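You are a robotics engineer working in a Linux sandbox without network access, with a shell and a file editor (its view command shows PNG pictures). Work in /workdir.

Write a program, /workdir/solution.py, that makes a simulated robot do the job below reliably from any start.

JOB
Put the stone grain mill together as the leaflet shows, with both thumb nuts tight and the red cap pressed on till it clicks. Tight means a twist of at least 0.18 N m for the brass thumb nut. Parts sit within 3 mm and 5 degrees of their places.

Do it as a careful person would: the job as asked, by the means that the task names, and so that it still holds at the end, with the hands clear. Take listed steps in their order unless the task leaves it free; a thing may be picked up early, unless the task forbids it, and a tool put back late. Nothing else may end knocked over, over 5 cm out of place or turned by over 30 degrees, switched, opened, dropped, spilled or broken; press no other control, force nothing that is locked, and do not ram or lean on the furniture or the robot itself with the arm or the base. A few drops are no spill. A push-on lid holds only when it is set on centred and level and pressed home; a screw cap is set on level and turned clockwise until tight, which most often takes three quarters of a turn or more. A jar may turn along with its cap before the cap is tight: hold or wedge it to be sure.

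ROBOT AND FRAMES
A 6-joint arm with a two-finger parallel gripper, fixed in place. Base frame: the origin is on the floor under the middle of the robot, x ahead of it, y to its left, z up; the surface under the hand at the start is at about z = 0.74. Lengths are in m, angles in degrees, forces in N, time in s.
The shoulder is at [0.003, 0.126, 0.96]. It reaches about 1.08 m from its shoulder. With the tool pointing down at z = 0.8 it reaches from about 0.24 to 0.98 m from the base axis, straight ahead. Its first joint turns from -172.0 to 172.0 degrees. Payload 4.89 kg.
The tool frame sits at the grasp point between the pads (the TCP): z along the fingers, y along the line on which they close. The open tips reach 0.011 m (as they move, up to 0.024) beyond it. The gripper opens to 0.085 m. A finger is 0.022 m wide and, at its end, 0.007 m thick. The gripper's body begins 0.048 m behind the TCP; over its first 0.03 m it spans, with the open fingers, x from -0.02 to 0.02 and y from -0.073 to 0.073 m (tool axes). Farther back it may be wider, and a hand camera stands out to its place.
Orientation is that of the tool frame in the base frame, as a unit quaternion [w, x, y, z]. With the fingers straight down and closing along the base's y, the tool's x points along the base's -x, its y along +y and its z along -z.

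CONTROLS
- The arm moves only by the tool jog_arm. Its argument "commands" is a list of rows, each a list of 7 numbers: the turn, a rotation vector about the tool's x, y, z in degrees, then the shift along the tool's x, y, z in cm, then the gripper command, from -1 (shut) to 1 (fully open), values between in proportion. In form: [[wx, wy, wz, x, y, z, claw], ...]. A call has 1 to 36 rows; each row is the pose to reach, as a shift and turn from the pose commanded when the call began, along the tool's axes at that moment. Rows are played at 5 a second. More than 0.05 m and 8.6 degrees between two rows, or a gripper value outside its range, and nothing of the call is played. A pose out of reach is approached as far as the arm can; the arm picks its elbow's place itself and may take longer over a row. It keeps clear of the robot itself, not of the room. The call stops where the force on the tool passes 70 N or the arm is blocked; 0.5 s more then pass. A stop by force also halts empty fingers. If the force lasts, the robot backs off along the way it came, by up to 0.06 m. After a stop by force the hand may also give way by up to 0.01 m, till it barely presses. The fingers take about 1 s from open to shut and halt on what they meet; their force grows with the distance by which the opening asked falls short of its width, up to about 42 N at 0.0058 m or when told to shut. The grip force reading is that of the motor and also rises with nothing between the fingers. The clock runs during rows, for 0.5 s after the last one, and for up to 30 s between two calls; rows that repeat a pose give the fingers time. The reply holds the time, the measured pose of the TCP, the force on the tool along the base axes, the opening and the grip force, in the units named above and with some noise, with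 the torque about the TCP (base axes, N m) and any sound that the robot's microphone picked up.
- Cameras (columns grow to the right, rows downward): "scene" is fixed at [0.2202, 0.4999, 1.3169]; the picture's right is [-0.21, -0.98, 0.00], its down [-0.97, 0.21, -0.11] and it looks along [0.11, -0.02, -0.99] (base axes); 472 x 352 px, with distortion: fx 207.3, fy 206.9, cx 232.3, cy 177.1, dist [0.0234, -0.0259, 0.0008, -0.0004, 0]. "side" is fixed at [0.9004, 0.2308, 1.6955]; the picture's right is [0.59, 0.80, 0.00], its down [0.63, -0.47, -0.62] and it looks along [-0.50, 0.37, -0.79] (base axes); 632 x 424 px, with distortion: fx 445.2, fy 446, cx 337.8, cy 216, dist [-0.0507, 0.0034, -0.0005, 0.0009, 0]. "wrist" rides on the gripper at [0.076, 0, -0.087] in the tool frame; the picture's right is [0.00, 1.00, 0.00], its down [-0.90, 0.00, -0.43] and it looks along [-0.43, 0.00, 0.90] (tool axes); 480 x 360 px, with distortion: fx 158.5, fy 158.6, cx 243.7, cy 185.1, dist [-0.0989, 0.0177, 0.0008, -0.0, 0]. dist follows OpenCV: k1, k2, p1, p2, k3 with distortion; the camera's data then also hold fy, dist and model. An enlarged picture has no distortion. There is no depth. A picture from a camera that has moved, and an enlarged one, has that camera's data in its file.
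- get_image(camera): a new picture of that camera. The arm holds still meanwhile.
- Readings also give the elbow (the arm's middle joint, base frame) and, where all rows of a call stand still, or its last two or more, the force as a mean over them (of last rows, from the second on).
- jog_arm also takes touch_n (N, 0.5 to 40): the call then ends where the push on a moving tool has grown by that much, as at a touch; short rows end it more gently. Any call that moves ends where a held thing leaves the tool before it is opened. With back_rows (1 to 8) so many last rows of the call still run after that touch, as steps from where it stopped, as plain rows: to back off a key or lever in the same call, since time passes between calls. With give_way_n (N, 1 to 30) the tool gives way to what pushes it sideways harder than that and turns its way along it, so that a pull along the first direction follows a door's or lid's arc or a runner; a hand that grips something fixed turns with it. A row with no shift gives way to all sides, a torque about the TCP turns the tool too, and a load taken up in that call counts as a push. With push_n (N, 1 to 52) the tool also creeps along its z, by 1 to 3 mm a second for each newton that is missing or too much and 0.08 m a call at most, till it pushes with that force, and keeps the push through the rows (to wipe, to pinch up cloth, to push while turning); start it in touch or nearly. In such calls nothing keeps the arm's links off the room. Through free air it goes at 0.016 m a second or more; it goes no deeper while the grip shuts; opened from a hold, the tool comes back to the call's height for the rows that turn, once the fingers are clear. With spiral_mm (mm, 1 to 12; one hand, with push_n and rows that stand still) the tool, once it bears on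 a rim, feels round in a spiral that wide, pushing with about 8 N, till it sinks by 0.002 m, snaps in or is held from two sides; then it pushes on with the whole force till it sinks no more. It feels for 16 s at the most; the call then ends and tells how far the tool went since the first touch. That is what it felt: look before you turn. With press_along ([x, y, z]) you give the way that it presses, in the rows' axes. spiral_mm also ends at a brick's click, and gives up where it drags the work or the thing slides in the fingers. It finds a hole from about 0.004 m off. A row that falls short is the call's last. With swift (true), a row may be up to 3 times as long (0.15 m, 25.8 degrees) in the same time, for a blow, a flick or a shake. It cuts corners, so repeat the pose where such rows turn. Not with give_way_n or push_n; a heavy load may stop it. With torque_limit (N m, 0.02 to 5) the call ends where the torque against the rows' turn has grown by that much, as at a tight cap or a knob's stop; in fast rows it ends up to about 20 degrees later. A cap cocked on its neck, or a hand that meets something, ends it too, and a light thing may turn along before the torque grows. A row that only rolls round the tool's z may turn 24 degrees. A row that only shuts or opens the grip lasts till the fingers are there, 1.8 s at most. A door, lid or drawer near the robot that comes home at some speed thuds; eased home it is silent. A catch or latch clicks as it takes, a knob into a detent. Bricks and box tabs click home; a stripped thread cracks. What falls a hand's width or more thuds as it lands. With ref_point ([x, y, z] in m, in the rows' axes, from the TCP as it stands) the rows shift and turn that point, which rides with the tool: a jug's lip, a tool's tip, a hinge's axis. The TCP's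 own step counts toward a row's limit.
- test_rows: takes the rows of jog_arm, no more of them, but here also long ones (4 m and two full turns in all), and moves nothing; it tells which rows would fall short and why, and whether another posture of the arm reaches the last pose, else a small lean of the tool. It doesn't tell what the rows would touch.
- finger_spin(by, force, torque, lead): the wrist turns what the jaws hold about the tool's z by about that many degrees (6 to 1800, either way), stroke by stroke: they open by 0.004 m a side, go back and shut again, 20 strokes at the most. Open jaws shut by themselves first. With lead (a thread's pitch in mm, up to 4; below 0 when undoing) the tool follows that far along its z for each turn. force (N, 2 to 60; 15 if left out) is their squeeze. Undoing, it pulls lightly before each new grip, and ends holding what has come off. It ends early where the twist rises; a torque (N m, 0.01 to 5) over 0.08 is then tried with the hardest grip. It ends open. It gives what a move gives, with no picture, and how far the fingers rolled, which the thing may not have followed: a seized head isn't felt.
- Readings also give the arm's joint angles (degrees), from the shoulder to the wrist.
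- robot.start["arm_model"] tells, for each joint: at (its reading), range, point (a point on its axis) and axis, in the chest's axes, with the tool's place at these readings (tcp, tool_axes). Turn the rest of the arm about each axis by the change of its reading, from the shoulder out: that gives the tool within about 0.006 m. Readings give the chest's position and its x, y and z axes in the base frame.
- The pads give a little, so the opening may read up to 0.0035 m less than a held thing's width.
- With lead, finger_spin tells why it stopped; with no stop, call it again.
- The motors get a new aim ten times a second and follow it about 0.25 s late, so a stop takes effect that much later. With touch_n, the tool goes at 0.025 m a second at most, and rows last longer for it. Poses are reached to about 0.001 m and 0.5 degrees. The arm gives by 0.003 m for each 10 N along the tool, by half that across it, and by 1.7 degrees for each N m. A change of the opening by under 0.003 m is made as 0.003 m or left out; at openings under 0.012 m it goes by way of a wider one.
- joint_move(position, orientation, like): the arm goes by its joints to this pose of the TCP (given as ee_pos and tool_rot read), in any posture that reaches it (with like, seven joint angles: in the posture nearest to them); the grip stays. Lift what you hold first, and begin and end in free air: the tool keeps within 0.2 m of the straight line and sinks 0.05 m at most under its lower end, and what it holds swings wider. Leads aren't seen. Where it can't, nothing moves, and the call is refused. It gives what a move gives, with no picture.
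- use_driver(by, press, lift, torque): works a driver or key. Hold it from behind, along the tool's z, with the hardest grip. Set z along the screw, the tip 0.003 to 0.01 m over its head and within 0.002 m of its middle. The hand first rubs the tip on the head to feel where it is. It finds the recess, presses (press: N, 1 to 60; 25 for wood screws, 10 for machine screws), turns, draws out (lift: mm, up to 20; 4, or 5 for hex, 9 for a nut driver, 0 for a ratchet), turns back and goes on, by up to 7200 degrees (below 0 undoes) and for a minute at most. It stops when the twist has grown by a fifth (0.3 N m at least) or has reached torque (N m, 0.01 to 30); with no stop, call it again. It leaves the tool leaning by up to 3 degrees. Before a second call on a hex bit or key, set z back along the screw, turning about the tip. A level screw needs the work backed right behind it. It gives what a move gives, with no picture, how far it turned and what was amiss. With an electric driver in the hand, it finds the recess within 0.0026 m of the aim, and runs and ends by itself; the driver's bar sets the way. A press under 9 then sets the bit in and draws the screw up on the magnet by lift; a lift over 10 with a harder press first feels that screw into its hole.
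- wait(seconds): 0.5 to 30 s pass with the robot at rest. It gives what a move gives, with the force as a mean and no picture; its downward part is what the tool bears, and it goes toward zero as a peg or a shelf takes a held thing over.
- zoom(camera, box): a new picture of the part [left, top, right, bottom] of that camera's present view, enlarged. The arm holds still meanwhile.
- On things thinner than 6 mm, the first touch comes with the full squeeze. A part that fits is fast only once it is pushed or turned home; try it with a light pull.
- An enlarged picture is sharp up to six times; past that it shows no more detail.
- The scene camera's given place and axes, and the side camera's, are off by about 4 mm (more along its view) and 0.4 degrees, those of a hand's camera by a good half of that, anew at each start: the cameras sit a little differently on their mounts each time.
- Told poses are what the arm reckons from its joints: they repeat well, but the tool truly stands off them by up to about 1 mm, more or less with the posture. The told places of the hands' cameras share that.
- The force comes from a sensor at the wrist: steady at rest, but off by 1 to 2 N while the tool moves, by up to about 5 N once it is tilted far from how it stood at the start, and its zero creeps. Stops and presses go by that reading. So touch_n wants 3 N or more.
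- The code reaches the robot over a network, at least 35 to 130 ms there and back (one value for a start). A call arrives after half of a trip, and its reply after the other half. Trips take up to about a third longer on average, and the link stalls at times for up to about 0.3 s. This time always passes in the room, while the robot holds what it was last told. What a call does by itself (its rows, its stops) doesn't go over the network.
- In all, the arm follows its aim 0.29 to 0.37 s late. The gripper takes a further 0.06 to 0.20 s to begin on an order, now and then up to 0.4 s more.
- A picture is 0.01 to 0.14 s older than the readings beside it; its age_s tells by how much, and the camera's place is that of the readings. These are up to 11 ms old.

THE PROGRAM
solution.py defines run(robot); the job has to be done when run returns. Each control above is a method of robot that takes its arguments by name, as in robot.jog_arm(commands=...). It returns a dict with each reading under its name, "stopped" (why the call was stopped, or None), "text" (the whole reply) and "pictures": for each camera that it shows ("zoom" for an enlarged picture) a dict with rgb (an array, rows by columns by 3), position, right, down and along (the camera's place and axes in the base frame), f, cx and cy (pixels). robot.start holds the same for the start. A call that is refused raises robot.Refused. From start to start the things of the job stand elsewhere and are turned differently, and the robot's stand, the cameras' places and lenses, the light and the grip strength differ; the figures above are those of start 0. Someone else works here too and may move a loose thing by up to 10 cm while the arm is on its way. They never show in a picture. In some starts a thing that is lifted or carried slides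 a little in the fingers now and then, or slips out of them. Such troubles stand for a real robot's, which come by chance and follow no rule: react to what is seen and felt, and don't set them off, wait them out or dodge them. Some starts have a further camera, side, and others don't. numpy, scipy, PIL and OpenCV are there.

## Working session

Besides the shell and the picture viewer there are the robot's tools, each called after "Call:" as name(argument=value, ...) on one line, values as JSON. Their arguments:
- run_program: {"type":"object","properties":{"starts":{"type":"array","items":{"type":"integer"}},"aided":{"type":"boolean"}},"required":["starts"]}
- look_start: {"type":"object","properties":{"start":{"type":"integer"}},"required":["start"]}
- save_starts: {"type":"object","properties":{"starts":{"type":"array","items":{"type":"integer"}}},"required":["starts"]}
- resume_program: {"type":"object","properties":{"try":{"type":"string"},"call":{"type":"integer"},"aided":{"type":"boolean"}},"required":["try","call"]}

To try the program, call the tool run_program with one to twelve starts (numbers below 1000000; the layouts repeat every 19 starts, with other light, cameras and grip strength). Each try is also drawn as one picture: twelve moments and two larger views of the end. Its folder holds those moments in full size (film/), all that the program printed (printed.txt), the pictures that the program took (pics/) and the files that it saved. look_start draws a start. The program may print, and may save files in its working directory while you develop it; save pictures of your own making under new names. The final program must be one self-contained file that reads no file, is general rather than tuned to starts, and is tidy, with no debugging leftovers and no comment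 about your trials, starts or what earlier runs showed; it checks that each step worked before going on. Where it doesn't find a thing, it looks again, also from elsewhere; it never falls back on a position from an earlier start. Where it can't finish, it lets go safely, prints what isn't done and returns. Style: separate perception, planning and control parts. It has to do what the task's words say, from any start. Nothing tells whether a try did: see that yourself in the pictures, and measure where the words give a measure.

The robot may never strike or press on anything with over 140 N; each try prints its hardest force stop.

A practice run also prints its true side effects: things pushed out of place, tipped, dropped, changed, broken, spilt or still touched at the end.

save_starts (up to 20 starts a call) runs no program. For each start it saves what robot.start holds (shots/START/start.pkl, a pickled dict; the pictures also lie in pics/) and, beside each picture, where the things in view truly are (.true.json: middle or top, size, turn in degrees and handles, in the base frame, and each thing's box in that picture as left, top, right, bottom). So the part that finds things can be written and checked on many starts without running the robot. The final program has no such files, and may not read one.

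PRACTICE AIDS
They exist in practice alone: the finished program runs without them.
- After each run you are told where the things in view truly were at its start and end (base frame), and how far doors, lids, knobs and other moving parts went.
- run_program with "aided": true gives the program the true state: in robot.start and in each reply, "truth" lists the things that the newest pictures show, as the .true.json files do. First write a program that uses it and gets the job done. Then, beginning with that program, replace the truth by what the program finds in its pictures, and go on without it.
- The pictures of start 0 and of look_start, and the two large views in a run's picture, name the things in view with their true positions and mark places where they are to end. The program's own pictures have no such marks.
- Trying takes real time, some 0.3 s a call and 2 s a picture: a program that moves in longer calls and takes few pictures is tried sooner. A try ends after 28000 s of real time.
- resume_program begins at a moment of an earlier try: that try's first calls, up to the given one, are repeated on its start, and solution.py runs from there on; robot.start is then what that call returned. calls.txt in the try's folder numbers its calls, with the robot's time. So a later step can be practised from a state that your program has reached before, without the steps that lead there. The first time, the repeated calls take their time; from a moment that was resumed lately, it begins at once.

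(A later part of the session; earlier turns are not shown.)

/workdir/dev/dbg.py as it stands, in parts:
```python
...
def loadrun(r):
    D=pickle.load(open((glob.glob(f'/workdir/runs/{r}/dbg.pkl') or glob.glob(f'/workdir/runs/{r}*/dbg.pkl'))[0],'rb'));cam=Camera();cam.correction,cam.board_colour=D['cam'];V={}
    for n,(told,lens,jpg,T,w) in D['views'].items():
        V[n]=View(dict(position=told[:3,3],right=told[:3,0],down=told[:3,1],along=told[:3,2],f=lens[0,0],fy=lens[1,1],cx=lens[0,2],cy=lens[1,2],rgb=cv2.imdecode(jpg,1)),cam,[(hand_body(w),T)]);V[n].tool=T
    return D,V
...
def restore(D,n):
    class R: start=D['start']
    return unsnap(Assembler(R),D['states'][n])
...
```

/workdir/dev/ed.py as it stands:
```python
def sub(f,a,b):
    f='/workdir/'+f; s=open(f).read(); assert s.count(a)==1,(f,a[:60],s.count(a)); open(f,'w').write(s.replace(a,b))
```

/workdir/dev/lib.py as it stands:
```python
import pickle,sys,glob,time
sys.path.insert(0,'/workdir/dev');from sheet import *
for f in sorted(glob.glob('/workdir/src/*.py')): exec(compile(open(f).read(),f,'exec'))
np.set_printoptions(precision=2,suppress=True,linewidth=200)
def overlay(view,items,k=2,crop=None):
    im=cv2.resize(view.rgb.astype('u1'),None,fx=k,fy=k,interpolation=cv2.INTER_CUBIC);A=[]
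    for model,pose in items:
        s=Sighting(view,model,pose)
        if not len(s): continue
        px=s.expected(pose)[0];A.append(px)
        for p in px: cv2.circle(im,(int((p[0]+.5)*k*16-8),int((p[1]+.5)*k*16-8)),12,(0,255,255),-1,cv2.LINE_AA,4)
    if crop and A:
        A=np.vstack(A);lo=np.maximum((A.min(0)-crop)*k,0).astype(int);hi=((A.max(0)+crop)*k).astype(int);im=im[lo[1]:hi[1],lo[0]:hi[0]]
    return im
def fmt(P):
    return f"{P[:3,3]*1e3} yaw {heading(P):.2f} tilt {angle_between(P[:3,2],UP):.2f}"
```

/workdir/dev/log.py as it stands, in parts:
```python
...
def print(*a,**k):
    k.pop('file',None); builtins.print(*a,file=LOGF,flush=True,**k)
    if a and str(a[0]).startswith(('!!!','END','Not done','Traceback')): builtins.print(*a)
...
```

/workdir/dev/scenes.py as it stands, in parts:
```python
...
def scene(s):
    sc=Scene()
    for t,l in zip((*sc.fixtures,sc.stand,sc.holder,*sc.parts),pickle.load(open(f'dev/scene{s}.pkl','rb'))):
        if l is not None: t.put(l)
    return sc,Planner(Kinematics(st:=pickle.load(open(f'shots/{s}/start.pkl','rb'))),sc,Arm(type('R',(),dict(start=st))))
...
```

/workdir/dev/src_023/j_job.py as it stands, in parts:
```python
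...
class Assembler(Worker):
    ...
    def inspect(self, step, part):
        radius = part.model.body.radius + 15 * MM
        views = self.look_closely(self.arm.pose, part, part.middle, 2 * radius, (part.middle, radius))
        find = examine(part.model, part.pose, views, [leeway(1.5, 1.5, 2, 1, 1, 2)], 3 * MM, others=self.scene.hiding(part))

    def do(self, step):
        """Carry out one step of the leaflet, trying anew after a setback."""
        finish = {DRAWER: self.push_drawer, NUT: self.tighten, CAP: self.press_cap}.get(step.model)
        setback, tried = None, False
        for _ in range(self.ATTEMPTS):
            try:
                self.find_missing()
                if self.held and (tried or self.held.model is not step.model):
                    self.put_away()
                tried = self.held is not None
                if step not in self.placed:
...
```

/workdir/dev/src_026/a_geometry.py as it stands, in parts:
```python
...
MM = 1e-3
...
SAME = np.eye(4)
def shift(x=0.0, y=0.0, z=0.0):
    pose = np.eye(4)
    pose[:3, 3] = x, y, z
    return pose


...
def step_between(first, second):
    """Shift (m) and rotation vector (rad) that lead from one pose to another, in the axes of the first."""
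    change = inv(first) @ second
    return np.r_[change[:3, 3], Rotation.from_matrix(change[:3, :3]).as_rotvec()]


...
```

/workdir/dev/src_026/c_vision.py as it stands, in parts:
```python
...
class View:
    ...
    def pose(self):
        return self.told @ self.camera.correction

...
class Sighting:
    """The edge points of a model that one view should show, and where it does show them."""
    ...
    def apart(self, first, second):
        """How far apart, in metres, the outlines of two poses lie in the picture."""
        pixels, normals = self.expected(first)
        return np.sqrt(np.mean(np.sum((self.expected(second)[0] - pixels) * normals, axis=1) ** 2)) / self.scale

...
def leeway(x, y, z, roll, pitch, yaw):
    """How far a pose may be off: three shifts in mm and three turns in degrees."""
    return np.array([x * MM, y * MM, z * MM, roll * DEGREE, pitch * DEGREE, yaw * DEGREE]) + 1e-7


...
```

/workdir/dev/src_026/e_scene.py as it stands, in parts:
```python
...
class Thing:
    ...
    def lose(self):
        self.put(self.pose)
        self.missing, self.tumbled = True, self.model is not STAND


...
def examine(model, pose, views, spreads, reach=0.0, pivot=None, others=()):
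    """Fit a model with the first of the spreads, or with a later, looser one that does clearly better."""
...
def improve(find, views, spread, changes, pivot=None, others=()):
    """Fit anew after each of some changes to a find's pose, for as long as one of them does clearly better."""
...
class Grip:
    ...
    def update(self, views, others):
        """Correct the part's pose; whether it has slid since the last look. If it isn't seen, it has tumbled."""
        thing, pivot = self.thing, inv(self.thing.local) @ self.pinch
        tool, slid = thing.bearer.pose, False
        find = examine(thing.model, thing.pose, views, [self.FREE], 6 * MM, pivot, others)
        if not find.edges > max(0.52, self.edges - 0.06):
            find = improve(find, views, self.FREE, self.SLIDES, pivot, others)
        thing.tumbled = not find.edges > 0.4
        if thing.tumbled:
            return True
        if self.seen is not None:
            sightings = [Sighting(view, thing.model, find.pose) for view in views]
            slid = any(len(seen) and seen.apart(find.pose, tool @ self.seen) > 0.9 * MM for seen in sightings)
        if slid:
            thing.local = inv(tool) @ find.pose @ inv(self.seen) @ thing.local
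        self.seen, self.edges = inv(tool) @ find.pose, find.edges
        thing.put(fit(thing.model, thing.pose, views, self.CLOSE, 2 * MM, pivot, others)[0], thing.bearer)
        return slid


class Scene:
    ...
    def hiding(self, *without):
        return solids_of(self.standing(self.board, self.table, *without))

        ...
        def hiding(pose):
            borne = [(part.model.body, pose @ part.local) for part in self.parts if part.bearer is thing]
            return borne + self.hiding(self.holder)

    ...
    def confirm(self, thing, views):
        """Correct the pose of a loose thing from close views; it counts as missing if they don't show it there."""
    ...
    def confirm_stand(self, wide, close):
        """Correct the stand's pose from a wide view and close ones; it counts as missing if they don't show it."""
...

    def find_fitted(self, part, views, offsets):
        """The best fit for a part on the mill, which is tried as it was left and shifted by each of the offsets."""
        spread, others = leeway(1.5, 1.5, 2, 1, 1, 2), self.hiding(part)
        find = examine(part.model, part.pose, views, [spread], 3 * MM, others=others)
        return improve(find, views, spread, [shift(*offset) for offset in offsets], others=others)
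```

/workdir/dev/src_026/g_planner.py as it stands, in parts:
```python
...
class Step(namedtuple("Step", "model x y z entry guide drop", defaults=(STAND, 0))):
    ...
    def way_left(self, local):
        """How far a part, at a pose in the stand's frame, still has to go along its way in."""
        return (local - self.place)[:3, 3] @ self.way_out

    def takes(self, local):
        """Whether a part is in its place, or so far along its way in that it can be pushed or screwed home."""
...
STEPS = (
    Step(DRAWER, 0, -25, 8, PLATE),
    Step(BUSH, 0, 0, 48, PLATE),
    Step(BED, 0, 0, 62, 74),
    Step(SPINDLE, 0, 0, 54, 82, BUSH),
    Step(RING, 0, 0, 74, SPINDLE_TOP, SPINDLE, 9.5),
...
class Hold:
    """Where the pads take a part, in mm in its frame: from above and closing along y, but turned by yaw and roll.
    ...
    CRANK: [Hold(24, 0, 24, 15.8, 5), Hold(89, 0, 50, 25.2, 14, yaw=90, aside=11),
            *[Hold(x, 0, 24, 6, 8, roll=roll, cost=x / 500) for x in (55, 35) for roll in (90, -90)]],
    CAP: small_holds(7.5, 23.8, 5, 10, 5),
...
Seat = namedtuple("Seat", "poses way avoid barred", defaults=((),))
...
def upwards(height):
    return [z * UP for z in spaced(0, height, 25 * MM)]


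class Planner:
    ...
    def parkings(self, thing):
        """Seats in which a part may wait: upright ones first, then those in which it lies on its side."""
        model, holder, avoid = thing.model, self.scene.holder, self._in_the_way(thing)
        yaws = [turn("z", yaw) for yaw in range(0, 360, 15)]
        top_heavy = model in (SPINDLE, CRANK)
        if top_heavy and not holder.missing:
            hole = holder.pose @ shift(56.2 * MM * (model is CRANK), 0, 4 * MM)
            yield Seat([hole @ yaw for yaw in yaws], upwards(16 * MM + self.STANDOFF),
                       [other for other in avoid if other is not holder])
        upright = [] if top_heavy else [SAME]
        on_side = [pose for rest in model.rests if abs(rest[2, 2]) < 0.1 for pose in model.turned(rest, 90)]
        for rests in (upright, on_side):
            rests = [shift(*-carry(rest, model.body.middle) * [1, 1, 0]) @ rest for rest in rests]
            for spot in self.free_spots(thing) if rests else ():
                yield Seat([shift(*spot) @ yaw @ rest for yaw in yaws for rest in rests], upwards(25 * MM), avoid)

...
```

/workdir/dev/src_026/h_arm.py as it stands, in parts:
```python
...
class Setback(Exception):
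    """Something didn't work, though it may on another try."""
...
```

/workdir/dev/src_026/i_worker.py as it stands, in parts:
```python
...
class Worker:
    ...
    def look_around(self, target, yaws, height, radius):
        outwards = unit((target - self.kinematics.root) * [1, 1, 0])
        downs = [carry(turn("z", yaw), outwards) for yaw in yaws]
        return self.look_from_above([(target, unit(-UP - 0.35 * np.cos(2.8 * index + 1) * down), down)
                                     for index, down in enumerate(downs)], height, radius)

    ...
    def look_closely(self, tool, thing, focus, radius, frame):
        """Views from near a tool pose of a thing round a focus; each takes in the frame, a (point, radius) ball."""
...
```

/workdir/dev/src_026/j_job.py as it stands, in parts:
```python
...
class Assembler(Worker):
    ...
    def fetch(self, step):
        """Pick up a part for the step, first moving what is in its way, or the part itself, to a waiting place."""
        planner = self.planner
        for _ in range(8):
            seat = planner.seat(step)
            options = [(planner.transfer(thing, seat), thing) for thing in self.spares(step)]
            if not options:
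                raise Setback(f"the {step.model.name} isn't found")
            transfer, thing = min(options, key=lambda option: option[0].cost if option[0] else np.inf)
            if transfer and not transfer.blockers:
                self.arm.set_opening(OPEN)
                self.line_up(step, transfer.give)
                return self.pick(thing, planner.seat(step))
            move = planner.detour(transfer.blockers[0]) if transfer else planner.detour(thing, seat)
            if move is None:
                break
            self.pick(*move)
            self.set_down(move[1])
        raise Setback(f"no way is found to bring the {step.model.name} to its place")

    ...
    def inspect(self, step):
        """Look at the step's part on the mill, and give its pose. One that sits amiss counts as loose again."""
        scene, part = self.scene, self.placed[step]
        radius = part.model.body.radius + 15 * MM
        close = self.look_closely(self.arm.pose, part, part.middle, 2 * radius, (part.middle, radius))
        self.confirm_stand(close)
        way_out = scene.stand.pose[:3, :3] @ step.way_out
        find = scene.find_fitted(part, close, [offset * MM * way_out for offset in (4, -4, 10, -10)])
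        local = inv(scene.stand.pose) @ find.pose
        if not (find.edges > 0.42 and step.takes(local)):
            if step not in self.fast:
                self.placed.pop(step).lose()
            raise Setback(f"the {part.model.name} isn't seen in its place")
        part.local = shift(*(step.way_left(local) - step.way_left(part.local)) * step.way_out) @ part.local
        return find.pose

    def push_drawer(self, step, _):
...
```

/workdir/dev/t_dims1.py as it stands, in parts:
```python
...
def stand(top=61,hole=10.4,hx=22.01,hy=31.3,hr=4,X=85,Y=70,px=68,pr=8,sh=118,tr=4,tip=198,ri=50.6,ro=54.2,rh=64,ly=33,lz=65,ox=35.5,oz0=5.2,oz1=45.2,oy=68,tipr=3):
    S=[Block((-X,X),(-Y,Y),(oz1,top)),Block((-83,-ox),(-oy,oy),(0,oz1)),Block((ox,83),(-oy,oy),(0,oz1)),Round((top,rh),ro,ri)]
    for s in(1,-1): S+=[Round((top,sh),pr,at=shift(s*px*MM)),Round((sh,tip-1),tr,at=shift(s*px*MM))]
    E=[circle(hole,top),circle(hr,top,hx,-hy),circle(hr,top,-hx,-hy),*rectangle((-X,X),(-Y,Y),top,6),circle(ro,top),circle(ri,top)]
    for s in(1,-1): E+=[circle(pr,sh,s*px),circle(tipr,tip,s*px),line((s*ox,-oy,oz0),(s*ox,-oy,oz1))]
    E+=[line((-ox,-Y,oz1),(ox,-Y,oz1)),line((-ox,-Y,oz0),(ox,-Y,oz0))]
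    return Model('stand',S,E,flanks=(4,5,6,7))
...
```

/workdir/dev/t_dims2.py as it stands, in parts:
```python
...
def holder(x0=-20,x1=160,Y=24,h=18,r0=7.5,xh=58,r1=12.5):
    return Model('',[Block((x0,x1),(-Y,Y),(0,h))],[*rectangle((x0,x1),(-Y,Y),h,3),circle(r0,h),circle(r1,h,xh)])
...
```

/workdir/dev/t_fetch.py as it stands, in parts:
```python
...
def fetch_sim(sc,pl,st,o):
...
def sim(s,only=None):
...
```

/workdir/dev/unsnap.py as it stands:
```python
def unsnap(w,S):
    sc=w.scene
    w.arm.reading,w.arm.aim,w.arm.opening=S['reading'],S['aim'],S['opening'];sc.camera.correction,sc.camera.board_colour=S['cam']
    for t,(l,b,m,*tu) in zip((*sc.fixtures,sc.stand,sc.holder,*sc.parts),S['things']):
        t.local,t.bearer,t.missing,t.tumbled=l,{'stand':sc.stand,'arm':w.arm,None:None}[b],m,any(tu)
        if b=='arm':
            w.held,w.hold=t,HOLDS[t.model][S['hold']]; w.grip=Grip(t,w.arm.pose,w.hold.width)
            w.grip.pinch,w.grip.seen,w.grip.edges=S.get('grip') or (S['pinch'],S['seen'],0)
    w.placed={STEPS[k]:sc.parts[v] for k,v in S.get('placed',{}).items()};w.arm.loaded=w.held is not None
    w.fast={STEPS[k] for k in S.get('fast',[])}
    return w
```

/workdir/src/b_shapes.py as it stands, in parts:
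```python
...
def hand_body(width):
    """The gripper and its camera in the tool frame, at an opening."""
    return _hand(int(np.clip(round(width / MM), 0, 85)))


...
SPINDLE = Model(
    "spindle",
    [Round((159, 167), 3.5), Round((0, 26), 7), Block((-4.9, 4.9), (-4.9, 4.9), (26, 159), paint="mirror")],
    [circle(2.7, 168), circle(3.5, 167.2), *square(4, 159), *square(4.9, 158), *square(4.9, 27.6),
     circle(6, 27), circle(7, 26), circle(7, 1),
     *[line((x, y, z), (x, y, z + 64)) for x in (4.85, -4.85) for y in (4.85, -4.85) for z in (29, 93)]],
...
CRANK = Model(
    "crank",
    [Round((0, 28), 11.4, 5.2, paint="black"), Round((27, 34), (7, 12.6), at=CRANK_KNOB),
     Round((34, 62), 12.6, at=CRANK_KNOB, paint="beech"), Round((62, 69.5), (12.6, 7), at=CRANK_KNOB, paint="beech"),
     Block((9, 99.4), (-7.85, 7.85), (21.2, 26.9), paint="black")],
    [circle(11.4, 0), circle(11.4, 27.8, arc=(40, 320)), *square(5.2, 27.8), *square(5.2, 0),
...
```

```bash
cd /workdir; cat > dev/t_grip.py <<'E'
exec(open('/workdir/dev/dbg.py').read())
import collections
R=collections.defaultdict(list)
for r in [f.split('/')[-1] for a in sys.argv[1:] for f in sorted(glob.glob(f'runs/{a}*'))]:
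    D,V=loadrun(r);ks=sorted(k for k in D['states'] if k!='end')
    for k,k2 in zip(ks,ks[1:]+[9999]):
        if D['states'][k]['hold'] is None: continue
        w=restore(D,k);h=w.held;M=h.model
        E=[(n,vs) for n,name,_,p0,vs in D['ov'] if name==M.name and norm((inv(V[vs[0]].tool)@p0-h.local)[:3,3])<.02 and norm((V[vs[0]].tool-V[vs[-1]].tool))<1e-6 and k-3<=n<k2 and V[vs[0]].blockers[0][0] is hand_body(w.arm.width)]
        E=list(dict(E).items())
        if len(E)<2: continue
        g=w.grip;g.seen=None;g.edges=0
        class A: pose=None
        h.bearer=A
        for i,(n,vs) in enumerate(E[:2]):
            views=[V[x] for x in vs];A.pose=views[0].tool;others=w.scene.hiding();pivot=inv(h.local)@g.pinch
            if i:
                kept=examine(M,A.pose@g.seen,views,[g.CLOSE],0,pivot,others)
                find=examine(M,h.pose,views,[g.FREE],6*MM,pivot,others)
                f2=improve(find,views,g.FREE,g.SLIDES,pivot,others) if not find.edges>max(.52,g.edges-.06) else find
                S=[Sighting(v,M,f2.pose) for v in views]
                ap=max(s.apart(f2.pose,A.pose@g.seen) for s in S if len(s))*1e3;ak=max(s.apart(kept.pose,A.pose@g.seen) for s in S if len(s))*1e3
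                R[M.name].append('%d/%.1f/%.1f'%((f2.edges-kept.edges)*100,ap,ak))
                if ap>.7 or f2.edges-kept.edges>.04: print(r,n,M.name,'e0 %.2f kept %.2f find %.2f %.2f apart %.2f %.2f'%(g.edges,kept.edges,find.edges,f2.edges,ap,ak),step_between(g.seen@pivot,inv(A.pose)@f2.pose@pivot)*[1e3,1e3,1e3,57,57,57])
            else: g.update(views,others)
for k in R: print(k,' '.join(R[k]))
E
python3 dev/t_grip.py 026 025 024; grep -h -B2 SLID runs/02*/log.txt | grep SLID | cut -c1-150
```

```text
026_start57 239 white ring e0 0.56 kept 0.49 find 0.54 0.54 apart 0.48 0.03 [ 0.98 -0.38  1.   -1.36 -3.31  0.39]
026_start57 245 white ring e0 0.46 kept 0.42 find 0.40 0.47 apart 0.36 0.06 [-0.36  0.08 -1.21  1.09 -0.51  0.6 ]
026_start61 213 spindle e0 0.74 kept 0.61 find 0.73 0.73 apart 0.76 0.22 [-0.86  0.04  2.84 -0.01  0.4   0.19]
026_start62 341 hopper e0 0.76 kept 0.75 find 0.77 0.77 apart 1.05 1.06 [ 0.22  0.98  0.34 -0.19  0.04 -0.16]
026_start66 728 crank e0 0.64 kept 0.48 find 0.58 0.67 apart 1.74 0.46 [-0.08  0.    0.76 -0.25 -3.94  0.15]
026_start68 317 hopper e0 0.75 kept 0.74 find 0.76 0.76 apart 1.72 1.74 [ 0.42 -1.01  0.56  0.91 -0.32  0.2 ]
026_start70 232 white ring e0 0.52 kept 0.50 find 0.57 0.57 apart 0.50 0.17 [  1.64   0.15  -1.05   1.29 -12.03   0.7 ]
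026_start75 223 white ring e0 0.62 kept 0.52 find 0.60 0.60 apart 0.57 0.16 [ 1.04 -0.52  0.73 -0.91 -3.17 -0.38]
026_start75 329 hopper e0 0.72 kept 0.75 find 0.74 0.74 apart 1.00 1.02 [ 0.14  1.17  0.61  0.24  0.57 -0.29]
026_start75 536 thumb nut e0 0.59 kept 0.54 find 0.58 0.58 apart 0.34 0.11 [-0.36 -0.03  0.75 -1.58 -5.15 -0.48]
flour catcher 0/0.2/0.1 3/0.3/0.9 0/0.3/0.3 1/0.4/0.4 0/0.2/0.2 0/0.4/0.2 3/0.6/0.7 0/0.3/0.1
bronze bush 0/0.1/0.1 0/0.0/0.0 0/0.0/0.0 0/0.1/0.0 0/0.0/0.0 0/0.0/0.0 0/0.0/0.0 0/0.0/0.0
bed stone 0/0.2/0.1 0/0.1/0.1 0/0.2/0.2 0/0.2/0.1 -1/0.3/0.1 0/0.0/0.0 0/0.1/0.1 0/0.1/0.1
spindle 0/0.2/0.1 12/0.8/0.2 0/0.1/0.1 0/0.2/0.1 0/0.2/0.2 0/0.1/0.1 0/0.2/0.2 0/0.2/0.2
white ring 5/0.5/0.0 5/0.4/0.1 0/0.1/0.0 0/0.6/0.1 0/0.2/0.1 0/0.2/0.1 0/0.2/0.1 -2/0.4/0.3 -2/0.2/0.0 0/0.1/0.1 6/0.5/0.2 7/0.6/0.2
runner stone 0/0.1/0.0 0/0.2/0.1 -2/0.1/0.1 0/0.1/0.1 0/0.0/0.0 2/0.2/0.1 0/0.1/0.1
casing 1/0.1/0.2 0/0.1/0.1 1/0.3/0.3 0/0.1/0.1 0/0.4/0.3 0/0.1/0.1 0/0.3/0.3
hopper -3/0.3/0.1 1/1.1/1.1 0/0.3/0.3 0/0.4/0.4 1/1.7/1.7 -2/0.4/0.4 -1/1.0/1.0
sleeve -4/0.3/0.1 -5/0.4/0.0 0/0.6/0.1 0/0.0/0.0 -5/0.3/0.1 -2/0.6/0.0 0/0.2/0.1 -4/0.3/0.0 0/0.3/0.1 0/0.1/0.1 0/0.2/0.1 0/0.1/0.1 -5/0.2/0.1 -1/0.6/0.0
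bridge bar 0/0.1/0.1 0/0.1/0.1 0/0.3/0.1 0/0.1/0.1 0/0.1/0.1 0/0.1/0.0 0/0.2/0.2
thumb nut -1/0.1/0.1 0/0.1/0.1 0/0.1/0.1 0/0.1/0.1 0/0.0/0.1 1/0.1/0.1 0/0.1/0.1 0/0.1/0.1 0/0.1/0.0 0/0.1/0.0 0/0.1/0.0 0/0.1/0.1 4/0.3/0.1
crank 0/0.1/0.1 -1/0.1/0.1 19/1.7/0.5 0/0.2/0.1 0/0.2/0.1 0/0.1/0.1
red cap 2/0.2/0.2 0/0.0/0.0 0/0.1/0.0 0/0.1/0.0 0/0.1/0.1
SLIDE 0.45 [-0.99 -0.01  2.2   0.75  2.24  0.03]
SLIDE 0.58 [-0.23  0.05  0.89  0.34 -0.82 -0.45]
SLIDE 0.04 [ 0.09 -0.03 -0.06  0.11 -0.04  0.01]
SLIDE 0.11 [ 0.22  0.01 -0.22  0.02 -0.08 -0.61]
SLIDE 0.13 [ 0.07  0.04 -0.02 -0.16  0.01 -0.5 ]
SLIDE 0.10 [ 0.07  0.12  0.27  0.5  -0.71 -0.1 ]
SLIDE 0.28 [ 0.07  0.03 -1.6   0.59  0.27  0.15]
SLIDE 0.29 [-0.32  0.05  0.3  -0.7  -0.16 -0.44]
SLIDE 1.07 [-0.89 -1.77  2.33 -2.76  3.95  0.46]
SLIDE 0.11 [-0.35  0.03  0.8  -0.22  0.07  0.02]
SLIDE 0.48 [-0.2   0.03  1.32  0.    2.52  0.02]
SLIDE 0.04 [ 0.05 -0.02 -0.14  0.36  0.04 -0.01]
SLIDE 0.03 [ 0.01  0.03  0.02  0.08  0.13 -0.02]
SLIDE 0.11 [ 0.05  0.02  0.12 -0.36 -0.65  0.02]
SLIDE 0.05 [-0.18  0.    0.14  0.27 -0.28  0.08]
SLIDE 0.32 [-0.9  -0.01  0.43 -0.23  0.16 -0.13]
SLIDE 0.04 [-0.17  0.04  0.25 -0.2   0.03 -0.06]
SLIDE 0.09 [-0.11  0.11  0.29  0.36 -0.38  0.07]
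SLIDE 0.20 [-0.12 -0.01  0.39  0.03  0.56  0.  ]
SLIDE 0.19 [-1.06 -0.1   0.36 -0.39  5.2   0.01]
SLIDE 0.12 [ 0.06  0.05 -0.68 -0.03 -0.18 -0.  ]
SLIDE 0.20 [-0.32  0.   -0.31 -0.14  0.04 -0.29]
SLIDE 0.25 [ 0.13  0.4  -1.15  1.14  0.72  0.51]
SLIDE 1.42 [-1.24 -0.29 -1.82  1.87  3.62  0.41]
SLIDE 0.07 [ 0.1   0.04 -0.19 -0.18 -0.19 -0.04]
SLIDE 0.20 [ 0.72 -0.04 -1.25  0.65 -0.51  0.13]
SLIDE 0.08 [ 0.2   0.04 -0.3   0.26  0.08 -0.02]
SLIDE 0.12 [-0.36 -0.17  0.45  0.65 -0.37 -0.02]
SLIDE 0.09 [ 0.1  -0.09 -0.05  1.22  0.47 -0.09]
SLIDE 0.07 [-0.03  0.03 -0.1  -0.15  0.07  0.02]
SLIDE 0.04 [ 0.1   0.01 -0.2   0.09 -0.28 -0.01]
SLIDE 0.18 [-0.11 -0.15  0.09 -0.01 -0.24 -0.34]
SLIDE 0.03 [ 0.14  0.   -0.2  -0.02 -0.06 -0.01]
SLIDE 0.08 [-0.23 -0.    0.24 -0.05 -0.33  0.22]
SLIDE 0.11 [-0.16  0.11  0.27 -0.01  0.16 -0.92]
SLIDE 0.09 [-0.35 -0.   -0.7   0.11  0.71  0.07]
SLIDE 0.17 [-0.09  0.01  0.31  1.18 -0.07  0.02]
SLIDE 0.06 [-0.3   0.03  0.24 -0.21 -0.34 -0.46]
SLIDE 0.75 [ 0.27 -0.23  3.87 -2.76  0.82  0.04]
SLIDE 0.10 [-0.28 -0.02  0.74  0.01 -0.08 -0.01]
SLIDE 0.09 [ 0.45  0.02 -0.75  0.01  0.05 -0.05]
SLIDE 0.07 [-0.04 -0.03  0.25  0.16 -0.13  0.06]
SLIDE 0.06 [-0.24  0.03  0.37 -0.59 -0.53 -0.09]
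SLIDE 0.05 [ 0.05 -0.06 -0.13  0.54  0.1  -0.07]
SLIDE 0.13 [-0.41 -0.07  0.09  0.02 -0.22 -0.15]
SLIDE 0.07 [-0.14  0.03  0.03  0.18 -0.41  0.06]
SLIDE 0.39 [ 0.31  0.26  0.14  0.1  -0.49  0.01]
SLIDE 0.02 [-0.08  0.    0.14 -0.06 -0.02  0.  ]
SLIDE 0.21 [ 0.37 -0.12 -0.24 -0.37 -0.23  0.06]
SLIDE 0.04 [-0.13 -0.02  0.18  0.02  0.1   0.42]
SLIDE 0.07 [-0.11 -0.06  0.31 -0.17  0.32  0.25]
SLIDE 0.13 [ 0.01 -0.    0.69  0.37 -0.25  0.03]
SLIDE 0.25 [-0.4   0.   -0.04  0.42 -0.06  0.23]
SLIDE 1.22 [ 1.33  0.97  2.83  0.88 -0.75 -0.86]
SLIDE 0.43 [-0.5  -0.    2.04 -0.22 -0.49  0.08]
SLIDE 0.09 [-0.39 -0.    0.56  0.16 -0.24  0.07]
SLIDE 0.12 [-0.01 -0.04 -0.35  0.42  0.1   0.06]
SLIDE 2.46 [ 0.08 -0.01  5.86  0.08  0.67  0.27]
SLIDE 0.05 [-0.11  0.04  0.21 -0.68  0.09  0.03]
SLIDE 0.32 [ 0.3  -0.16 -0.63 -0.04 -0.47  0.03]
SLIDE 0.02 [-0.11  0.01  0.18 -0.01  0.04  0.01]
SLIDE 3.38 [ 2.02  1.61  4.13 -1.53 -0.02 -0.12]
SLIDE 1.30 [ 0.19  0.28  2.49 -0.97  1.12  0.93]
SLIDE 0.19 [-0.28 -0.11  0.6   0.14  0.44  0.87]
SLIDE 0.07 [-0.09  0.09 -0.15  0.6  -0.09 -0.12]
SLIDE 0.16 [ 0.09 -0.02 -0.96 -0.07  0.05 -0.15]
SLIDE 0.67 [-1.28 -0.76 -1.6  -0.53  3.17  0.16]
SLIDE 0.80 [-1.42  0.85  1.46  1.62  3.05  0.55]
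SLIDE 0.39 [-0.13  0.16  1.26 -0.04 -0.57 -0.06]
SLIDE 0.32 [-2.02  0.21  2.69  0.21  1.01  0.02]
SLIDE 0.12 [ 0.17  0.02 -0.22 -0.2  -0.07 -0.04]
SLIDE 0.07 [-0.28 -0.03  0.38  0.95 -0.61  0.06]
SLIDE 0.07 [-0.18 -0.03  0.13 -0.08 -0.76  0.07]
SLIDE 0.07 [ 0.06  0.    0.24  0.21  0.24 -0.14]
SLIDE 0.18 [-0.08  0.12 -0.04  0.67  0.3   0.16]
SLIDE 0.03 [-0.15  0.    0.25  0.01  0.1  -0.  ]
SLIDE 0.36 [-0.94  0.02  1.14 -0.04 -0.04  0.28]
SLIDE 0.43 [-0.57  0.1   0.18  0.13 -0.95 -0.46]
SLIDE 0.25 [ 0.13 -0.05 -0.06  0.03 -0.56  0.43]
SLIDE 0.37 [ 1.24 -0.15 -1.49 -0.29 -0.93  1.17]
SLIDE 0.37 [-0.62  0.13  0.24  0.19 -0.73 -0.38]
SLIDE 0.06 [ 0.34 -0.05 -0.41 -0.02 -0.01  0.3 ]
SLIDE 0.21 [ 0.15 -0.13 -0.28 -0.18  0.29  0.94]
SLIDE 0.28 [ 0.1   0.21 -0.15  0.36 -0.15 -0.96]
SLIDE 0.54 [ 0.95  0.07 -0.13  0.68 -0.43  0.06]
SLIDE 0.03 [ 0.05  0.04 -0.03 -0.1   0.07 -0.01]
SLIDE 0.38 [-0.3   0.31  0.05  0.87  0.44  0.27]
SLIDE 0.02 [-0.07 -0.01  0.06  0.05 -0.13 -0.  ]
SLIDE 0.12 [ 0.09 -0.04 -0.12 -0.32 -0.04  0.98]
SLIDE 0.56 [-0.15  0.13 -0.49  0.09 -1.42 -0.99]
SLIDE 0.19 [ 0.66  0.16  0.58  0.61 -3.26 -0.27]
SLIDE 0.81 [ 0.03 -0.02  1.65 -0.22  3.8   0.37]
SLIDE 0.14 [-0.13 -0.08  0.2  -0.03  0.27 -0.3 ]
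SLIDE 0.73 [ 1.18 -0.26  4.07 -2.83 -1.29  0.2 ]
SLIDE 0.12 [ 0.39  0.01 -0.88 -0.29 -0.23 -0.12]
SLIDE 0.23 [-0.78 -0.05  1.48 -0.39  1.19 -0.03]
SLIDE 0.07 [-0.17  0.02  0.25  0.11 -0.14 -0.05]
SLIDE 0.04 [ 0.14  0.03 -0.26  0.33 -0.12  0.05]
SLIDE 0.43 [-0.83  0.22 -0.33  1.16  3.6   0.12]
SLIDE 0.06 [ 0.03  0.02  0.1  -0.08 -0.03  0.08]
SLIDE 0.40 [ 0.14  0.11  0.51 -0.23  3.01 -0.01]
SLIDE 0.22 [-0.66  0.04  0.43  0.38  0.88  0.21]
SLIDE 0.03 [-0.06 -0.01  0.03  0.17 -0.15  0.07]
SLIDE 0.42 [-0.63  0.1   0.27  0.18 -0.87 -0.55]
SLIDE 0.14 [ 0.6   0.06 -0.5  -0.24  0.7  -0.04]
    in hand SLID d [  8.25   1.04   2.21   3.79 -31.59  -0.65] true-believed [-3.69 -0.54  1.05] tilt 0/31.7
    in hand SLID d [-0.08  1.64 -1.55 -0.35  0.63 -0.69] true-believed [ 0.45 -1.78  2.95] tilt 1/0.8
    in hand SLID d [ 1.49  0.04  3.85 -0.08 -0.96  0.02] true-believed [-1.13  0.59 -3.  ] tilt 4/0.9
    in hand SLID d [  4.22  -0.58   3.1   -0.66 -21.71  -0.47] true-believed [-1.75  0.53 -0.78] tilt 0/22.0
    in hand SLID d [ 0.95 -1.    0.4   0.85 -0.03  1.07] true-believed [0.52 0.41 1.76] tilt 2/1.0
    in hand SLID d [ 0.34  1.45  0.42  0.45  0.86 -0.85] true-believed [ 0.59 -1.03  1.44] tilt 1/0.9
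```

```bash
cd /workdir; python3 - <<'E'
exec(open('/workdir/dev/ed.py').read())
f='src/e_scene.py'
sub(f,"""        tool, slid = thing.bearer.pose, False
        find = examine(thing.model, thing.pose, views, [self.FREE], 6 * MM, pivot, others)
        if not find.edges > max(0.52, self.edges - 0.06):
            find = improve(find, views, self.FREE, self.SLIDES, pivot, others)
        thing.tumbled = not find.edges > 0.4
""","""        tool, slid = thing.bearer.pose, False
        find = free = examine(thing.model, thing.pose, views, [self.FREE], 6 * MM, pivot, others)
        if self.seen is not None:
            find = examine(thing.model, tool @ self.seen, views, [self.CLOSE], 0.0, pivot, others)
        if not find.edges > max(0.45, self.edges - 0.06, free.edges - 0.08):
            free = improve(free, views, self.FREE, self.SLIDES, pivot, others)
            find = find if find.edges > free.edges - 0.08 else free
        thing.tumbled = not find.edges > 0.38
""")
sub(f,"""    def find_fitted(self, part, views, offsets):
        \"\"\"The best fit for a part on the mill, which is tried as it was left and shifted by each of the offsets.\"\"\"
        spread, others = leeway(1.5, 1.5, 2, 1, 1, 2), self.hiding(part)
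        find = examine(part.model, part.pose, views, [spread], 3 * MM, others=others)
        return improve(find, views, spread, [shift(*offset) for offset in offsets], others=others)
""","""    def find_fitted(self, part, views, way):
        \"\"\"The best fit for a part on the mill, which is tried as it was left and shifted along its way in.\"\"\"
        spread = leeway(0.4, 2, 0.1, 0.05, 0.05, 0.2) if part is self.drawer else leeway(1.5, 1.5, 2, 1, 1, 2)
        others, shifts = self.hiding(part), [shift(*offset * MM * way) for offset in (4, -4, 10, -10)]
        find = examine(part.model, part.pose, views, [spread], 3 * MM, SAME, others)
        return improve(find, views, spread, shifts, SAME, others)
""")
f='src/j_job.py'
sub(f,"""        close = self.look_closely(self.arm.pose, part, part.middle, 2 * radius, (part.middle, radius))
        self.confirm_stand(close)
        way_out = scene.stand.pose[:3, :3] @ step.way_out
        find = scene.find_fitted(part, close, [offset * MM * way_out for offset in (4, -4, 10, -10)])
        local = inv(scene.stand.pose) @ find.pose
        if not (find.edges > 0.42 and step.takes(local)):
            if step not in self.fast:
                self.placed.pop(step).lose()
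            raise Setback(f"the {part.model.name} isn't seen in its place")
        part.local = shift(*(step.way_left(local) - step.way_left(part.local)) * step.way_out) @ part.local
        return find.pose
""","""        views = self.look_closely(self.arm.pose, part, part.middle, 2 * radius, (part.middle, radius))
        for last_look in (False, True):
            views += self.look_around(part.middle, (-90, 0, 90), 0.27, radius) if last_look else []
            self.confirm_stand(views)
            find = scene.find_fitted(part, views, step.way_out)
            local = inv(scene.stand.pose) @ find.pose
            if find.edges > 0.42 and step.takes(local):
                part.local = shift(*(step.way_left(local) - step.way_left(part.local)) * step.way_out) @ part.local
                return find.pose
        if step not in self.fast:
            self.placed.pop(step).lose()
        raise Setback(f"the {part.model.name} isn't seen in its place")
""")
sub(f,"""            if move is None:
                break
""","""            if move is None:
                thing.tumbled, radius = True, thing.model.body.radius + 20 * MM
                self.scene.confirm(thing, self.look_around(thing.middle, (-90, 0, 90), 0.27, radius))
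                break
""")
f='src/g_planner.py'
sub(f,"""            *[Hold(x, 0, 24, 6, 8, roll=roll, cost=x / 500) for x in (55, 35) for roll in (90, -90)]],""",
"""            *[Hold(x, 0, 24, 6, depth, roll=roll, cost=cost)
              for x, depth, cost in ((55, 8, 0.1), (35, 8, 0.05), (55, 2, 0.7)) for roll in (90, -90)]],""")
sub(f,"""            yield Seat([hole @ yaw for yaw in yaws], upwards(16 * MM + self.STANDOFF),
""","""            # The crank tips over in its hole unless its arm lies along the holder.
            poses = [hole @ yaw for yaw in yaws if model is SPINDLE or abs(yaw[0, 0]) > 0.8]
            yield Seat(poses, upwards(16 * MM + self.STANDOFF),
""")
E
grep -n "upwards(16" -A2 src/g_planner.py; cat > /tmp/a.py <<'E'
exec(open('/workdir/dev/dbg.py').read())
src=open('/workdir/dev/t_fetch.py').read().split('\n',1)[1];exec(src)
for r,n in (('026_start70','end'),('026_start75',582)):
    D,V=loadrun(r);w=restore(D,n);o=[];fetch_sim(w.scene,w.planner,STEPS[-2],o);print(o)
exec(open('/workdir/dev/scenes.py').read())
for s in (2,4,5,6,8,11,12,13,15,18): sim(s,[CRANK])
E
python3 /tmp/a.py
```

```text
321:            yield Seat(poses, upwards(16 * MM + self.STANDOFF),
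322-                       [other for other in avoid if other is not holder])
323-        upright = [] if top_heavy else [SAME]
['[park crank hold7 lean -3 cost 1.5 moved 214 z 11 tilt 87 1s]', 'cran 1.7/55h1']
['[park crank hold5 lean -0 cost 0.7 moved 154 z 11 tilt 87 1s]', '[park crank hold1 lean 42 cost 1.6 moved 167 z 5 tilt 0 2s]', 'cran 0.5/-0']
2 0s cran 0.9/35h1
4 2s [park crank hold5 lean 9 cost 0.8 moved 174 z 11 tilt 87 1s], cran 1.3/35h1
5 1s [park crank hold1 lean -52 cost 1.1 moved 217 z 5 tilt 0 1s], cran 0.3/-0
6 0s cran 0.9/35h1
8 2s [park crank hold5 lean 1 cost 0.6 moved 60 z 11 tilt 87 1s], cran 1.4/55h1
11 2s [park crank hold5 lean 1 cost 0.6 moved 344 z 11 tilt 87 1s], cran 1.2/45h1
12 2s [park crank hold1 lean -52 cost 1.3 moved 192 z 4 tilt 0 1s], cran 0.4/-0
13 2s [park crank hold3 lean 1 cost 1.0 moved 214 z 11 tilt 87 1s], cran 1.7/55h1
15 0s cran 0.9/35h1
18 3s [park crank hold5 lean -0 cost 0.8 moved 154 z 11 tilt 87 1s], [park crank hold1 lean 42 cost 1.6 moved 167 z 5 tilt 0 1s], cran 0.5/-0
```

```bash
cd /workdir; grep -h "heard" runs/026*/log.txt | cut -c1-170; echo; grep -h -A1 "finger" runs/026*/log.txt | grep -v "^--\|SETBACK\|^do" | sed -E 's/ +/ /g' | paste - - | cut -c1-330; awk '/^do \[.thumb/{p=1} /^do \[.crank/{p=0} p' runs/026_start68/log.txt | cut -c1-150 | head -30
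```

```text
    #749 jog_ar [15] touch at[ -0.7   -0.77 212.67] F=[0.6 0.4 1.4] T=[-0.12  0.03  0.02] w=23.5 ['heard: snap']
    #704 jog_ar [15] touch at[  0.66   0.56 213.4 ] F=[-0.2 -0.4  1.5] T=[-0.08  0.    0.04] w=23.7 ['heard: snap']
    #827 jog_ar [15] touch at[  0.92  -0.2  212.68] F=[ 1.1 -0.7  1.3] T=[ 0.07  0.16 -0.05] w=23.9 ['heard: snap']
    #786 jog_ar [15] touch at[  1.12  -0.22 212.87] F=[-0.34 -2.04 18.92] T=[0.09 0.13 0.03] w=24.0 ['heard: snap']
    #657 jog_ar [15] touch at[ -0.53  -0.11 213.08] F=[0.1 0.6 1.1] T=[-0.05  0.14  0.01] w=23.5 ['heard: snap']

 #584 finger [1800, 25, 1.25, 0.28] None at F=[ 0.15 0.99 -0.18] T=[-0.12 0.06 0.01] w=41.2 	 tool z 218.61601626796457 ['fingers rolled: 1000.0']
inspect ['thumb nut'] #585 t=1243	 #597 finger [1800, 25, 1.25, 0.28] None at F=[ 0.86 1.19 -0.29] T=[-0.15 0.18 0. ] w=41.2 
 tool z 215.51601626796457 ['fingers rolled: 900.0']	inspect ['thumb nut'] #598 t=1323
 #610 finger [1800, 25, 1.25, 0.28] the twist at the wrist rose to the torque asked for at F=[ 0.82 1.23 -0.61] T=[-0.15 0.14 0.02] w=41.2 	 tool z 213.61601626796457 ['fingers rolled: 281.0']
inspect ['thumb nut'] #611 t=1376	 #656 finger [1800, 25, 1.25, 0.28] None at F=[1.05 0.57 0.24] T=[-0.08 0.19 0.02] w=41.5 
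 tool z 217.31601626796459 ['fingers rolled: 1040.0']	inspect ['thumb nut'] #657 t=1510
 #667 finger [1800, 25, 1.25, 0.28] None at F=[1.59 0.78 0.16] T=[-0.09 0.25 0. ] w=41.5 	 tool z 214.81601626796464 ['fingers rolled: 900.0']
inspect ['thumb nut'] #668 t=1587	 #677 finger [1800, 25, 1.25, 0.28] the twist at the wrist rose to the torque asked for at F=[ 0.51 1.47 -0.11] T=[-0.17 0.11 0.02] w=41.2 
 tool z 213.91601626796464 ['fingers rolled: 255.0']	inspect ['thumb nut'] #678 t=1636
 #501 finger [1800, 25, 1.25, 0.28] None at F=[-0.46 -0.03 0.94] T=[ 0. -0.05 -0.01] w=41.2 	 tool z 214.50005798001993 ['fingers rolled: 1180.0']
inspect ['thumb nut'] #502 t=1040	 #514 finger [1800, 25, 1.25, 0.28] None at F=[ 0.08 -0.37 0.93] T=[0.02 0.01 0. ] w=41.2 
 tool z 213.6000579800199 ['fingers rolled: 900.0']	inspect ['thumb nut'] #515 t=1119
 #525 finger [1800, 25, 1.25, 0.28] the twist at the wrist rose to the torque asked for at F=[ 0.41 -0.31 0.91] T=[ 0.03 0.06 -0.01] w=41.6 	 tool z 213.00005798001988 ['fingers rolled: 82.0']
inspect ['thumb nut'] #526 t=1157	 #575 finger [1800, 25, 1.25, 0.28] None at F=[ 0.24 -0.66 0.66] T=[0.1 0.03 0.02] w=41.6 
 tool z 217.90005798001988 ['fingers rolled: 960.0']	inspect ['thumb nut'] #576 t=1296
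 #585 finger [1800, 25, 1.25, 0.28] None at F=[0.22 0.33 0.73] T=[-0.05 0. 0. ] w=41.6 	 tool z 214.90005798001988 ['fingers rolled: 900.0']
inspect ['thumb nut'] #586 t=1370	 #596 finger [1800, 25, 1.25, 0.28] the twist at the wrist rose to the torque asked for at F=[-0.29 0.58 0.72] T=[-0.12 -0.03 0. ] w=41.6 
 tool z 213.50005798001993 ['fingers rolled: 307.0']	inspect ['thumb nut'] #597 t=1420
 #606 finger [1800, 25, 1.25, 0.28] None at F=[ 0.09 -0.61 -0.45] T=[ 0.06 0.03 -0.04] w=41.6 	 tool z 216.69600821392422 ['fingers rolled: 1100.0']
inspect ['thumb nut'] #607 t=1219	 #617 finger [1800, 25, 1.25, 0.28] None at F=[-0.1 -0.66 -0.18] T=[ 0.09 0. -0.03] w=41.6 
 tool z 213.5960082139241 ['fingers rolled: 910.0']	inspect ['thumb nut'] #618 t=1296
 #630 finger [1800, 25, 1.25, 0.28] the twist at the wrist rose to the torque asked for at F=[ 0.56 -0.85 -0.54] T=[ 0.09 0.08 -0.02] w=41.2 	 tool z 213.39600821392412 ['fingers rolled: 136.0']
inspect ['thumb nut'] #631 t=1338	 #674 finger [1800, 25, 1.25, 0.28] None at F=[ 0.03 -0.51 -0.38] T=[ 0.09 -0.03 -0.05] w=42.0 
 tool z 216.5960082139241 ['fingers rolled: 960.0']	inspect ['thumb nut'] #675 t=1465
 #687 finger [1800, 25, 1.25, 0.28] None at F=[-0.03 -0.57 -0.46] T=[ 0.07 -0.01 -0.07] w=42.0 	 tool z 214.4960082139241 ['fingers rolled: 900.0']
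inspect ['thumb nut'] #688 t=1545	 #699 finger [1800, 25, 1.25, 0.28] the twist at the wrist rose to the torque asked for at F=[ 0.36 -0.2 -0.28] T=[ 0.06 0.03 -0.05] w=42.4 
 tool z 211.39600821392412 ['fingers rolled: 306.0']	inspect ['thumb nut'] #700 t=1597
 #616 finger [1800, 25, 1.25, 0.28] None at F=[ 0.7 -1.39 1.69] T=[ 0.22 0.11 -0.01] w=41.5 	 tool z 216.92838607820363 ['fingers rolled: 1180.0']
inspect ['thumb nut'] #617 t=1252	 #629 finger [1800, 25, 1.25, 0.28] None at F=[ 0.41 -1.42 1.84] T=[0.25 0.07 0. ] w=41.3 
 tool z 214.62838607820356 ['fingers rolled: 910.0']	inspect ['thumb nut'] #630 t=1331
 #642 finger [1800, 25, 1.25, 0.28] the twist at the wrist rose to the torque asked for at F=[ 0.72 -1.23 2.22] T=[0.19 0.07 0.01] w=42.5 	 tool z 213.12838607820362 ['fingers rolled: 84.0']
inspect ['thumb nut'] #643 t=1371	 #689 finger [1800, 25, 1.25, 0.28] None at F=[ 0.35 -1.74 1.86] T=[0.25 0.06 0.02] w=41.5 
 tool z 217.72838607820356 ['fingers rolled: 970.0']	inspect ['thumb nut'] #690 t=1506
 #702 finger [1800, 25, 1.25, 0.28] None at F=[ 0.63 -1.61 1.56] T=[0.26 0.06 0. ] w=41.3 	 tool z 213.92838607820363 ['fingers rolled: 910.0']
inspect ['thumb nut'] #703 t=1585	 #715 finger [1800, 25, 1.25, 0.28] the twist at the wrist rose to the torque asked for at F=[ 0.54 -0.95 1.41] T=[0.14 0.05 0.01] w=42.5 
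 tool z 213.72838607820356 ['fingers rolled: 316.0']	inspect ['thumb nut'] #716 t=1637
 #473 finger [1800, 25, 1.25, 0.28] None at F=[ 0.5 0.58 -0.78] T=[-0.09 0.07 0.01] w=42.2 	 tool z 218.47504691159224 ['fingers rolled: 1000.0']
inspect ['thumb nut'] #474 t=964	 #484 finger [1800, 25, 1.25, 0.28] None at F=[ 0.41 0.65 -0.77] T=[-0.08 0.04 0.01] w=41.1 
 tool z 217.1750469115923 ['fingers rolled: 910.0']	inspect ['thumb nut'] #485 t=1041
 #495 finger [1800, 25, 1.25, 0.28] the twist at the wrist rose to the torque asked for at F=[ 1.02 0.92 -0.73] T=[-0.11 0.17 0. ] w=41.1 	 tool z 213.37504691159225 ['fingers rolled: 264.0']
inspect ['thumb nut'] #496 t=1091	 #542 finger [1800, 25, 1.25, 0.28] None at F=[ 0.94 0.71 -0.01] T=[-0.09 0.12 0. ] w=41.5 
 tool z 216.57504691159224 ['fingers rolled: 1040.0']	inspect ['thumb nut'] #543 t=1220
 #552 finger [1800, 25, 1.25, 0.28] None at F=[ 0.55 0.43 -0.25] T=[-0.07 0.12 0. ] w=41.5 	 tool z 215.0750469115923 ['fingers rolled: 900.0']
inspect ['thumb nut'] #553 t=1296	 #565 finger [1800, 25, 1.25, 0.28] the twist at the wrist rose to the torque asked for at F=[ 0.6 0.37 -0.12] T=[-0.08 0.08 0. ] w=41.1 
 tool z 213.1750469115923 ['fingers rolled: 235.0']	inspect ['thumb nut'] #566 t=1349
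 #487 finger [1800, 25, 1.25, 0.28] None at F=[-0.55 -0.81 0.41] T=[ 0.06 -0.08 -0.02] w=42.0 	 tool z 217.64592586438448 ['fingers rolled: 1000.0']
inspect ['thumb nut'] #488 t=1038	 #500 finger [1800, 25, 1.25, 0.28] None at F=[-0.06 -0.38 1.68] T=[ 0.04 -0.01 -0.03] w=41.7 
 tool z 215.04592586438454 ['fingers rolled: 910.0']	inspect ['thumb nut'] #501 t=1118
 #510 finger [1800, 25, 1.25, 0.28] the twist at the wrist rose to the torque asked for at F=[-0.45 -0.72 1.43] T=[ 0.09 -0.07 -0.03] w=41.1 	 tool z 213.94592586438444 ['fingers rolled: 262.0']
inspect ['thumb nut'] #511 t=1167	 #559 finger [1800, 25, 1.25, 0.28] None at F=[-0.24 -0.74 1.12] T=[ 0.11 -0.02 -0.03] w=41.1 
 tool z 216.14592586438454 ['fingers rolled: 1070.0']	inspect ['thumb nut'] #560 t=1307
 #572 finger [1800, 25, 1.25, 0.28] None at F=[ 0.28 -1.1 1.83] T=[ 0.13 0.02 -0.05] w=41.7 	 tool z 214.84592586438444 ['fingers rolled: 910.0']
inspect ['thumb nut'] #573 t=1390	 #582 finger [1800, 25, 1.25, 0.28] the twist at the wrist rose to the torque asked for at F=[ 0.21 -0.94 1.54] T=[ 0.13 0.04 -0.05] w=42.3 
 tool z 212.94592586438444 ['fingers rolled: 210.0']	inspect ['thumb nut'] #583 t=1438
 #484 finger [1800, 25, 1.25, 0.28] None at F=[0.42 0.57 0.49] T=[-0.06 0.05 0. ] w=41.3 	 tool z 217.32812429979532 ['fingers rolled: 910.0']
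inspect ['thumb nut'] #485 t=994	 #496 finger [1800, 25, 1.25, 0.28] None at F=[0.42 0.86 0.35] T=[-0.1 0.04 0. ] w=41.3 
 tool z 215.4281242997953 ['fingers rolled: 900.0']	inspect ['thumb nut'] #497 t=1074
 #507 finger [1800, 25, 1.25, 0.28] the twist at the wrist rose to the torque asked for at F=[0.48 0.38 0.2 ] T=[-0.05 0.09 -0.01] w=41.3 	 tool z 213.52812429979528 ['fingers rolled: 361.0']
inspect ['thumb nut'] #508 t=1134	 #552 finger [1800, 25, 1.25, 0.28] None at F=[0.68 0.51 0.45] T=[-0.08 0.13 -0.01] w=41.6 
 tool z 216.6281242997954 ['fingers rolled: 910.0']	inspect ['thumb nut'] #553 t=1270
 #565 finger [1800, 25, 1.25, 0.28] None at F=[0.15 0.65 0.54] T=[-0.07 0.01 -0.02] w=42.0 	 tool z 214.92812429979534 ['fingers rolled: 910.0']
inspect ['thumb nut'] #566 t=1351	 #576 finger [1800, 25, 1.25, 0.28] the twist at the wrist rose to the torque asked for at F=[0.51 0.19 0.27] T=[-0.02 0.08 -0.02] w=41.3 
 tool z 213.4281242997953 ['fingers rolled: 315.0']	inspect ['thumb nut'] #577 t=1401
do ['thumb nut'] #433 t=835
    see stand #439 e0.62 p0.81 s0.39 d[ 0.01 -0.33  0.41  0.08  0.14 -0.02]
pick ['thumb nut'] #439 t=842
    see thumb nut #444 e0.64 p0.70 s0.75 d[-0.37  0.39  0.38 -0.02 -0.02  1.66]
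    review stand e0.80 p0.56 s0.05
    see thumb nut #450 e0.64 p0.58 s0.75 d[ 0.73  0.15 -1.25  0.3  -0.38 -0.04]
    in hand  d [ 0.14  0.13  0.08 -0.4  -0.05  0.03] true-believed [ 0.43 -0.02  0.09] tilt 0/0.5
  held thumb nut hold 0 w 27.9 lean 0 F [ 0.19  0.31 -1.19]
place ['thumb nut'] #451 t=866
    review stand e0.49 p0.81 s0.39
    see thumb nut #455 e0.68 p0.46 s0.75 d[ 0.98 -0.13 -1.21 -0.53 -1.04  0.01]
    in hand  d [-0.04 -0.03  0.05 -0.02  0.16  0.  ] true-believed [-0.08  0.11  0.83] tilt 0/0.3
  trim err [0.26 0.27 0.36] [ 0.01 -0.09 -0.1 ]
    #459 jog_ar [5] touch at[ 68.02   0.53 191.16] F=[1.  1.5 0.5] T=[-0.1   0.12  0.  ] w=27.9 
  LOWER thumb nut gap -0.3 in stand [ 68.02   0.48 191.16] yaw -179.9 tilt 0.1 F [1.  1.5 0.5]
inspect ['thumb nut'] #461 t=884
    see stand #466 e0.62 p0.76 s0.34 d[ 0.11 -0.09  0.42  0.03  0.11  0.34]
    see thumb nut #466 e0.72 p0.72 s0.76 d[-0.56  0.19  0.55  0.09  0.84  0.15]
  INSPECT thumb nut [ 0.67 -0.2   8.05 -0.09 -0.84  0.25]
  TRUE brass thumb nut [ 68.    0.4 199. ] foot 191 yaw -358.0 tilt 0 | stand [0.405, 0.65, 0.851] 178.0
spin_nut ['thumb nut'] #466 t=888
    #473 finger [1800, 25, 1.25, 0.28] None at F=[ 0.5   0.58 -0.78] T=[-0.09  0.07  0.01] w=42.2 
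      tool z 218.47504691159224 ['fingers rolled: 1000.0']
inspect ['thumb nut'] #474 t=964
    see stand #479 e0.70 p0.76 s0.48 d[ 0.43  0.19 -0.09  0.1   0.02 -0.17]
    see thumb nut #479 e0.72 p0.63 s0.76 d[ 0.08  0.63 -2.49  0.2  -0.09 -0.03]
  INSPECT thumb nut [-0.1  -0.66  5.56 -0.2   0.09  0.07]
  TRUE brass thumb nut [ 68.    0.4 195. ] foot 188 yaw -277.0 tilt 0 | stand [0.405, 0.65, 0.851] 178.0
spin_nut ['thumb nut'] #479 t=968
    #484 finger [1800, 25, 1.25, 0.28] None at F=[ 0.41  0.65 -0.77] T=[-0.08  0.04  0.01] w=41.1 
```

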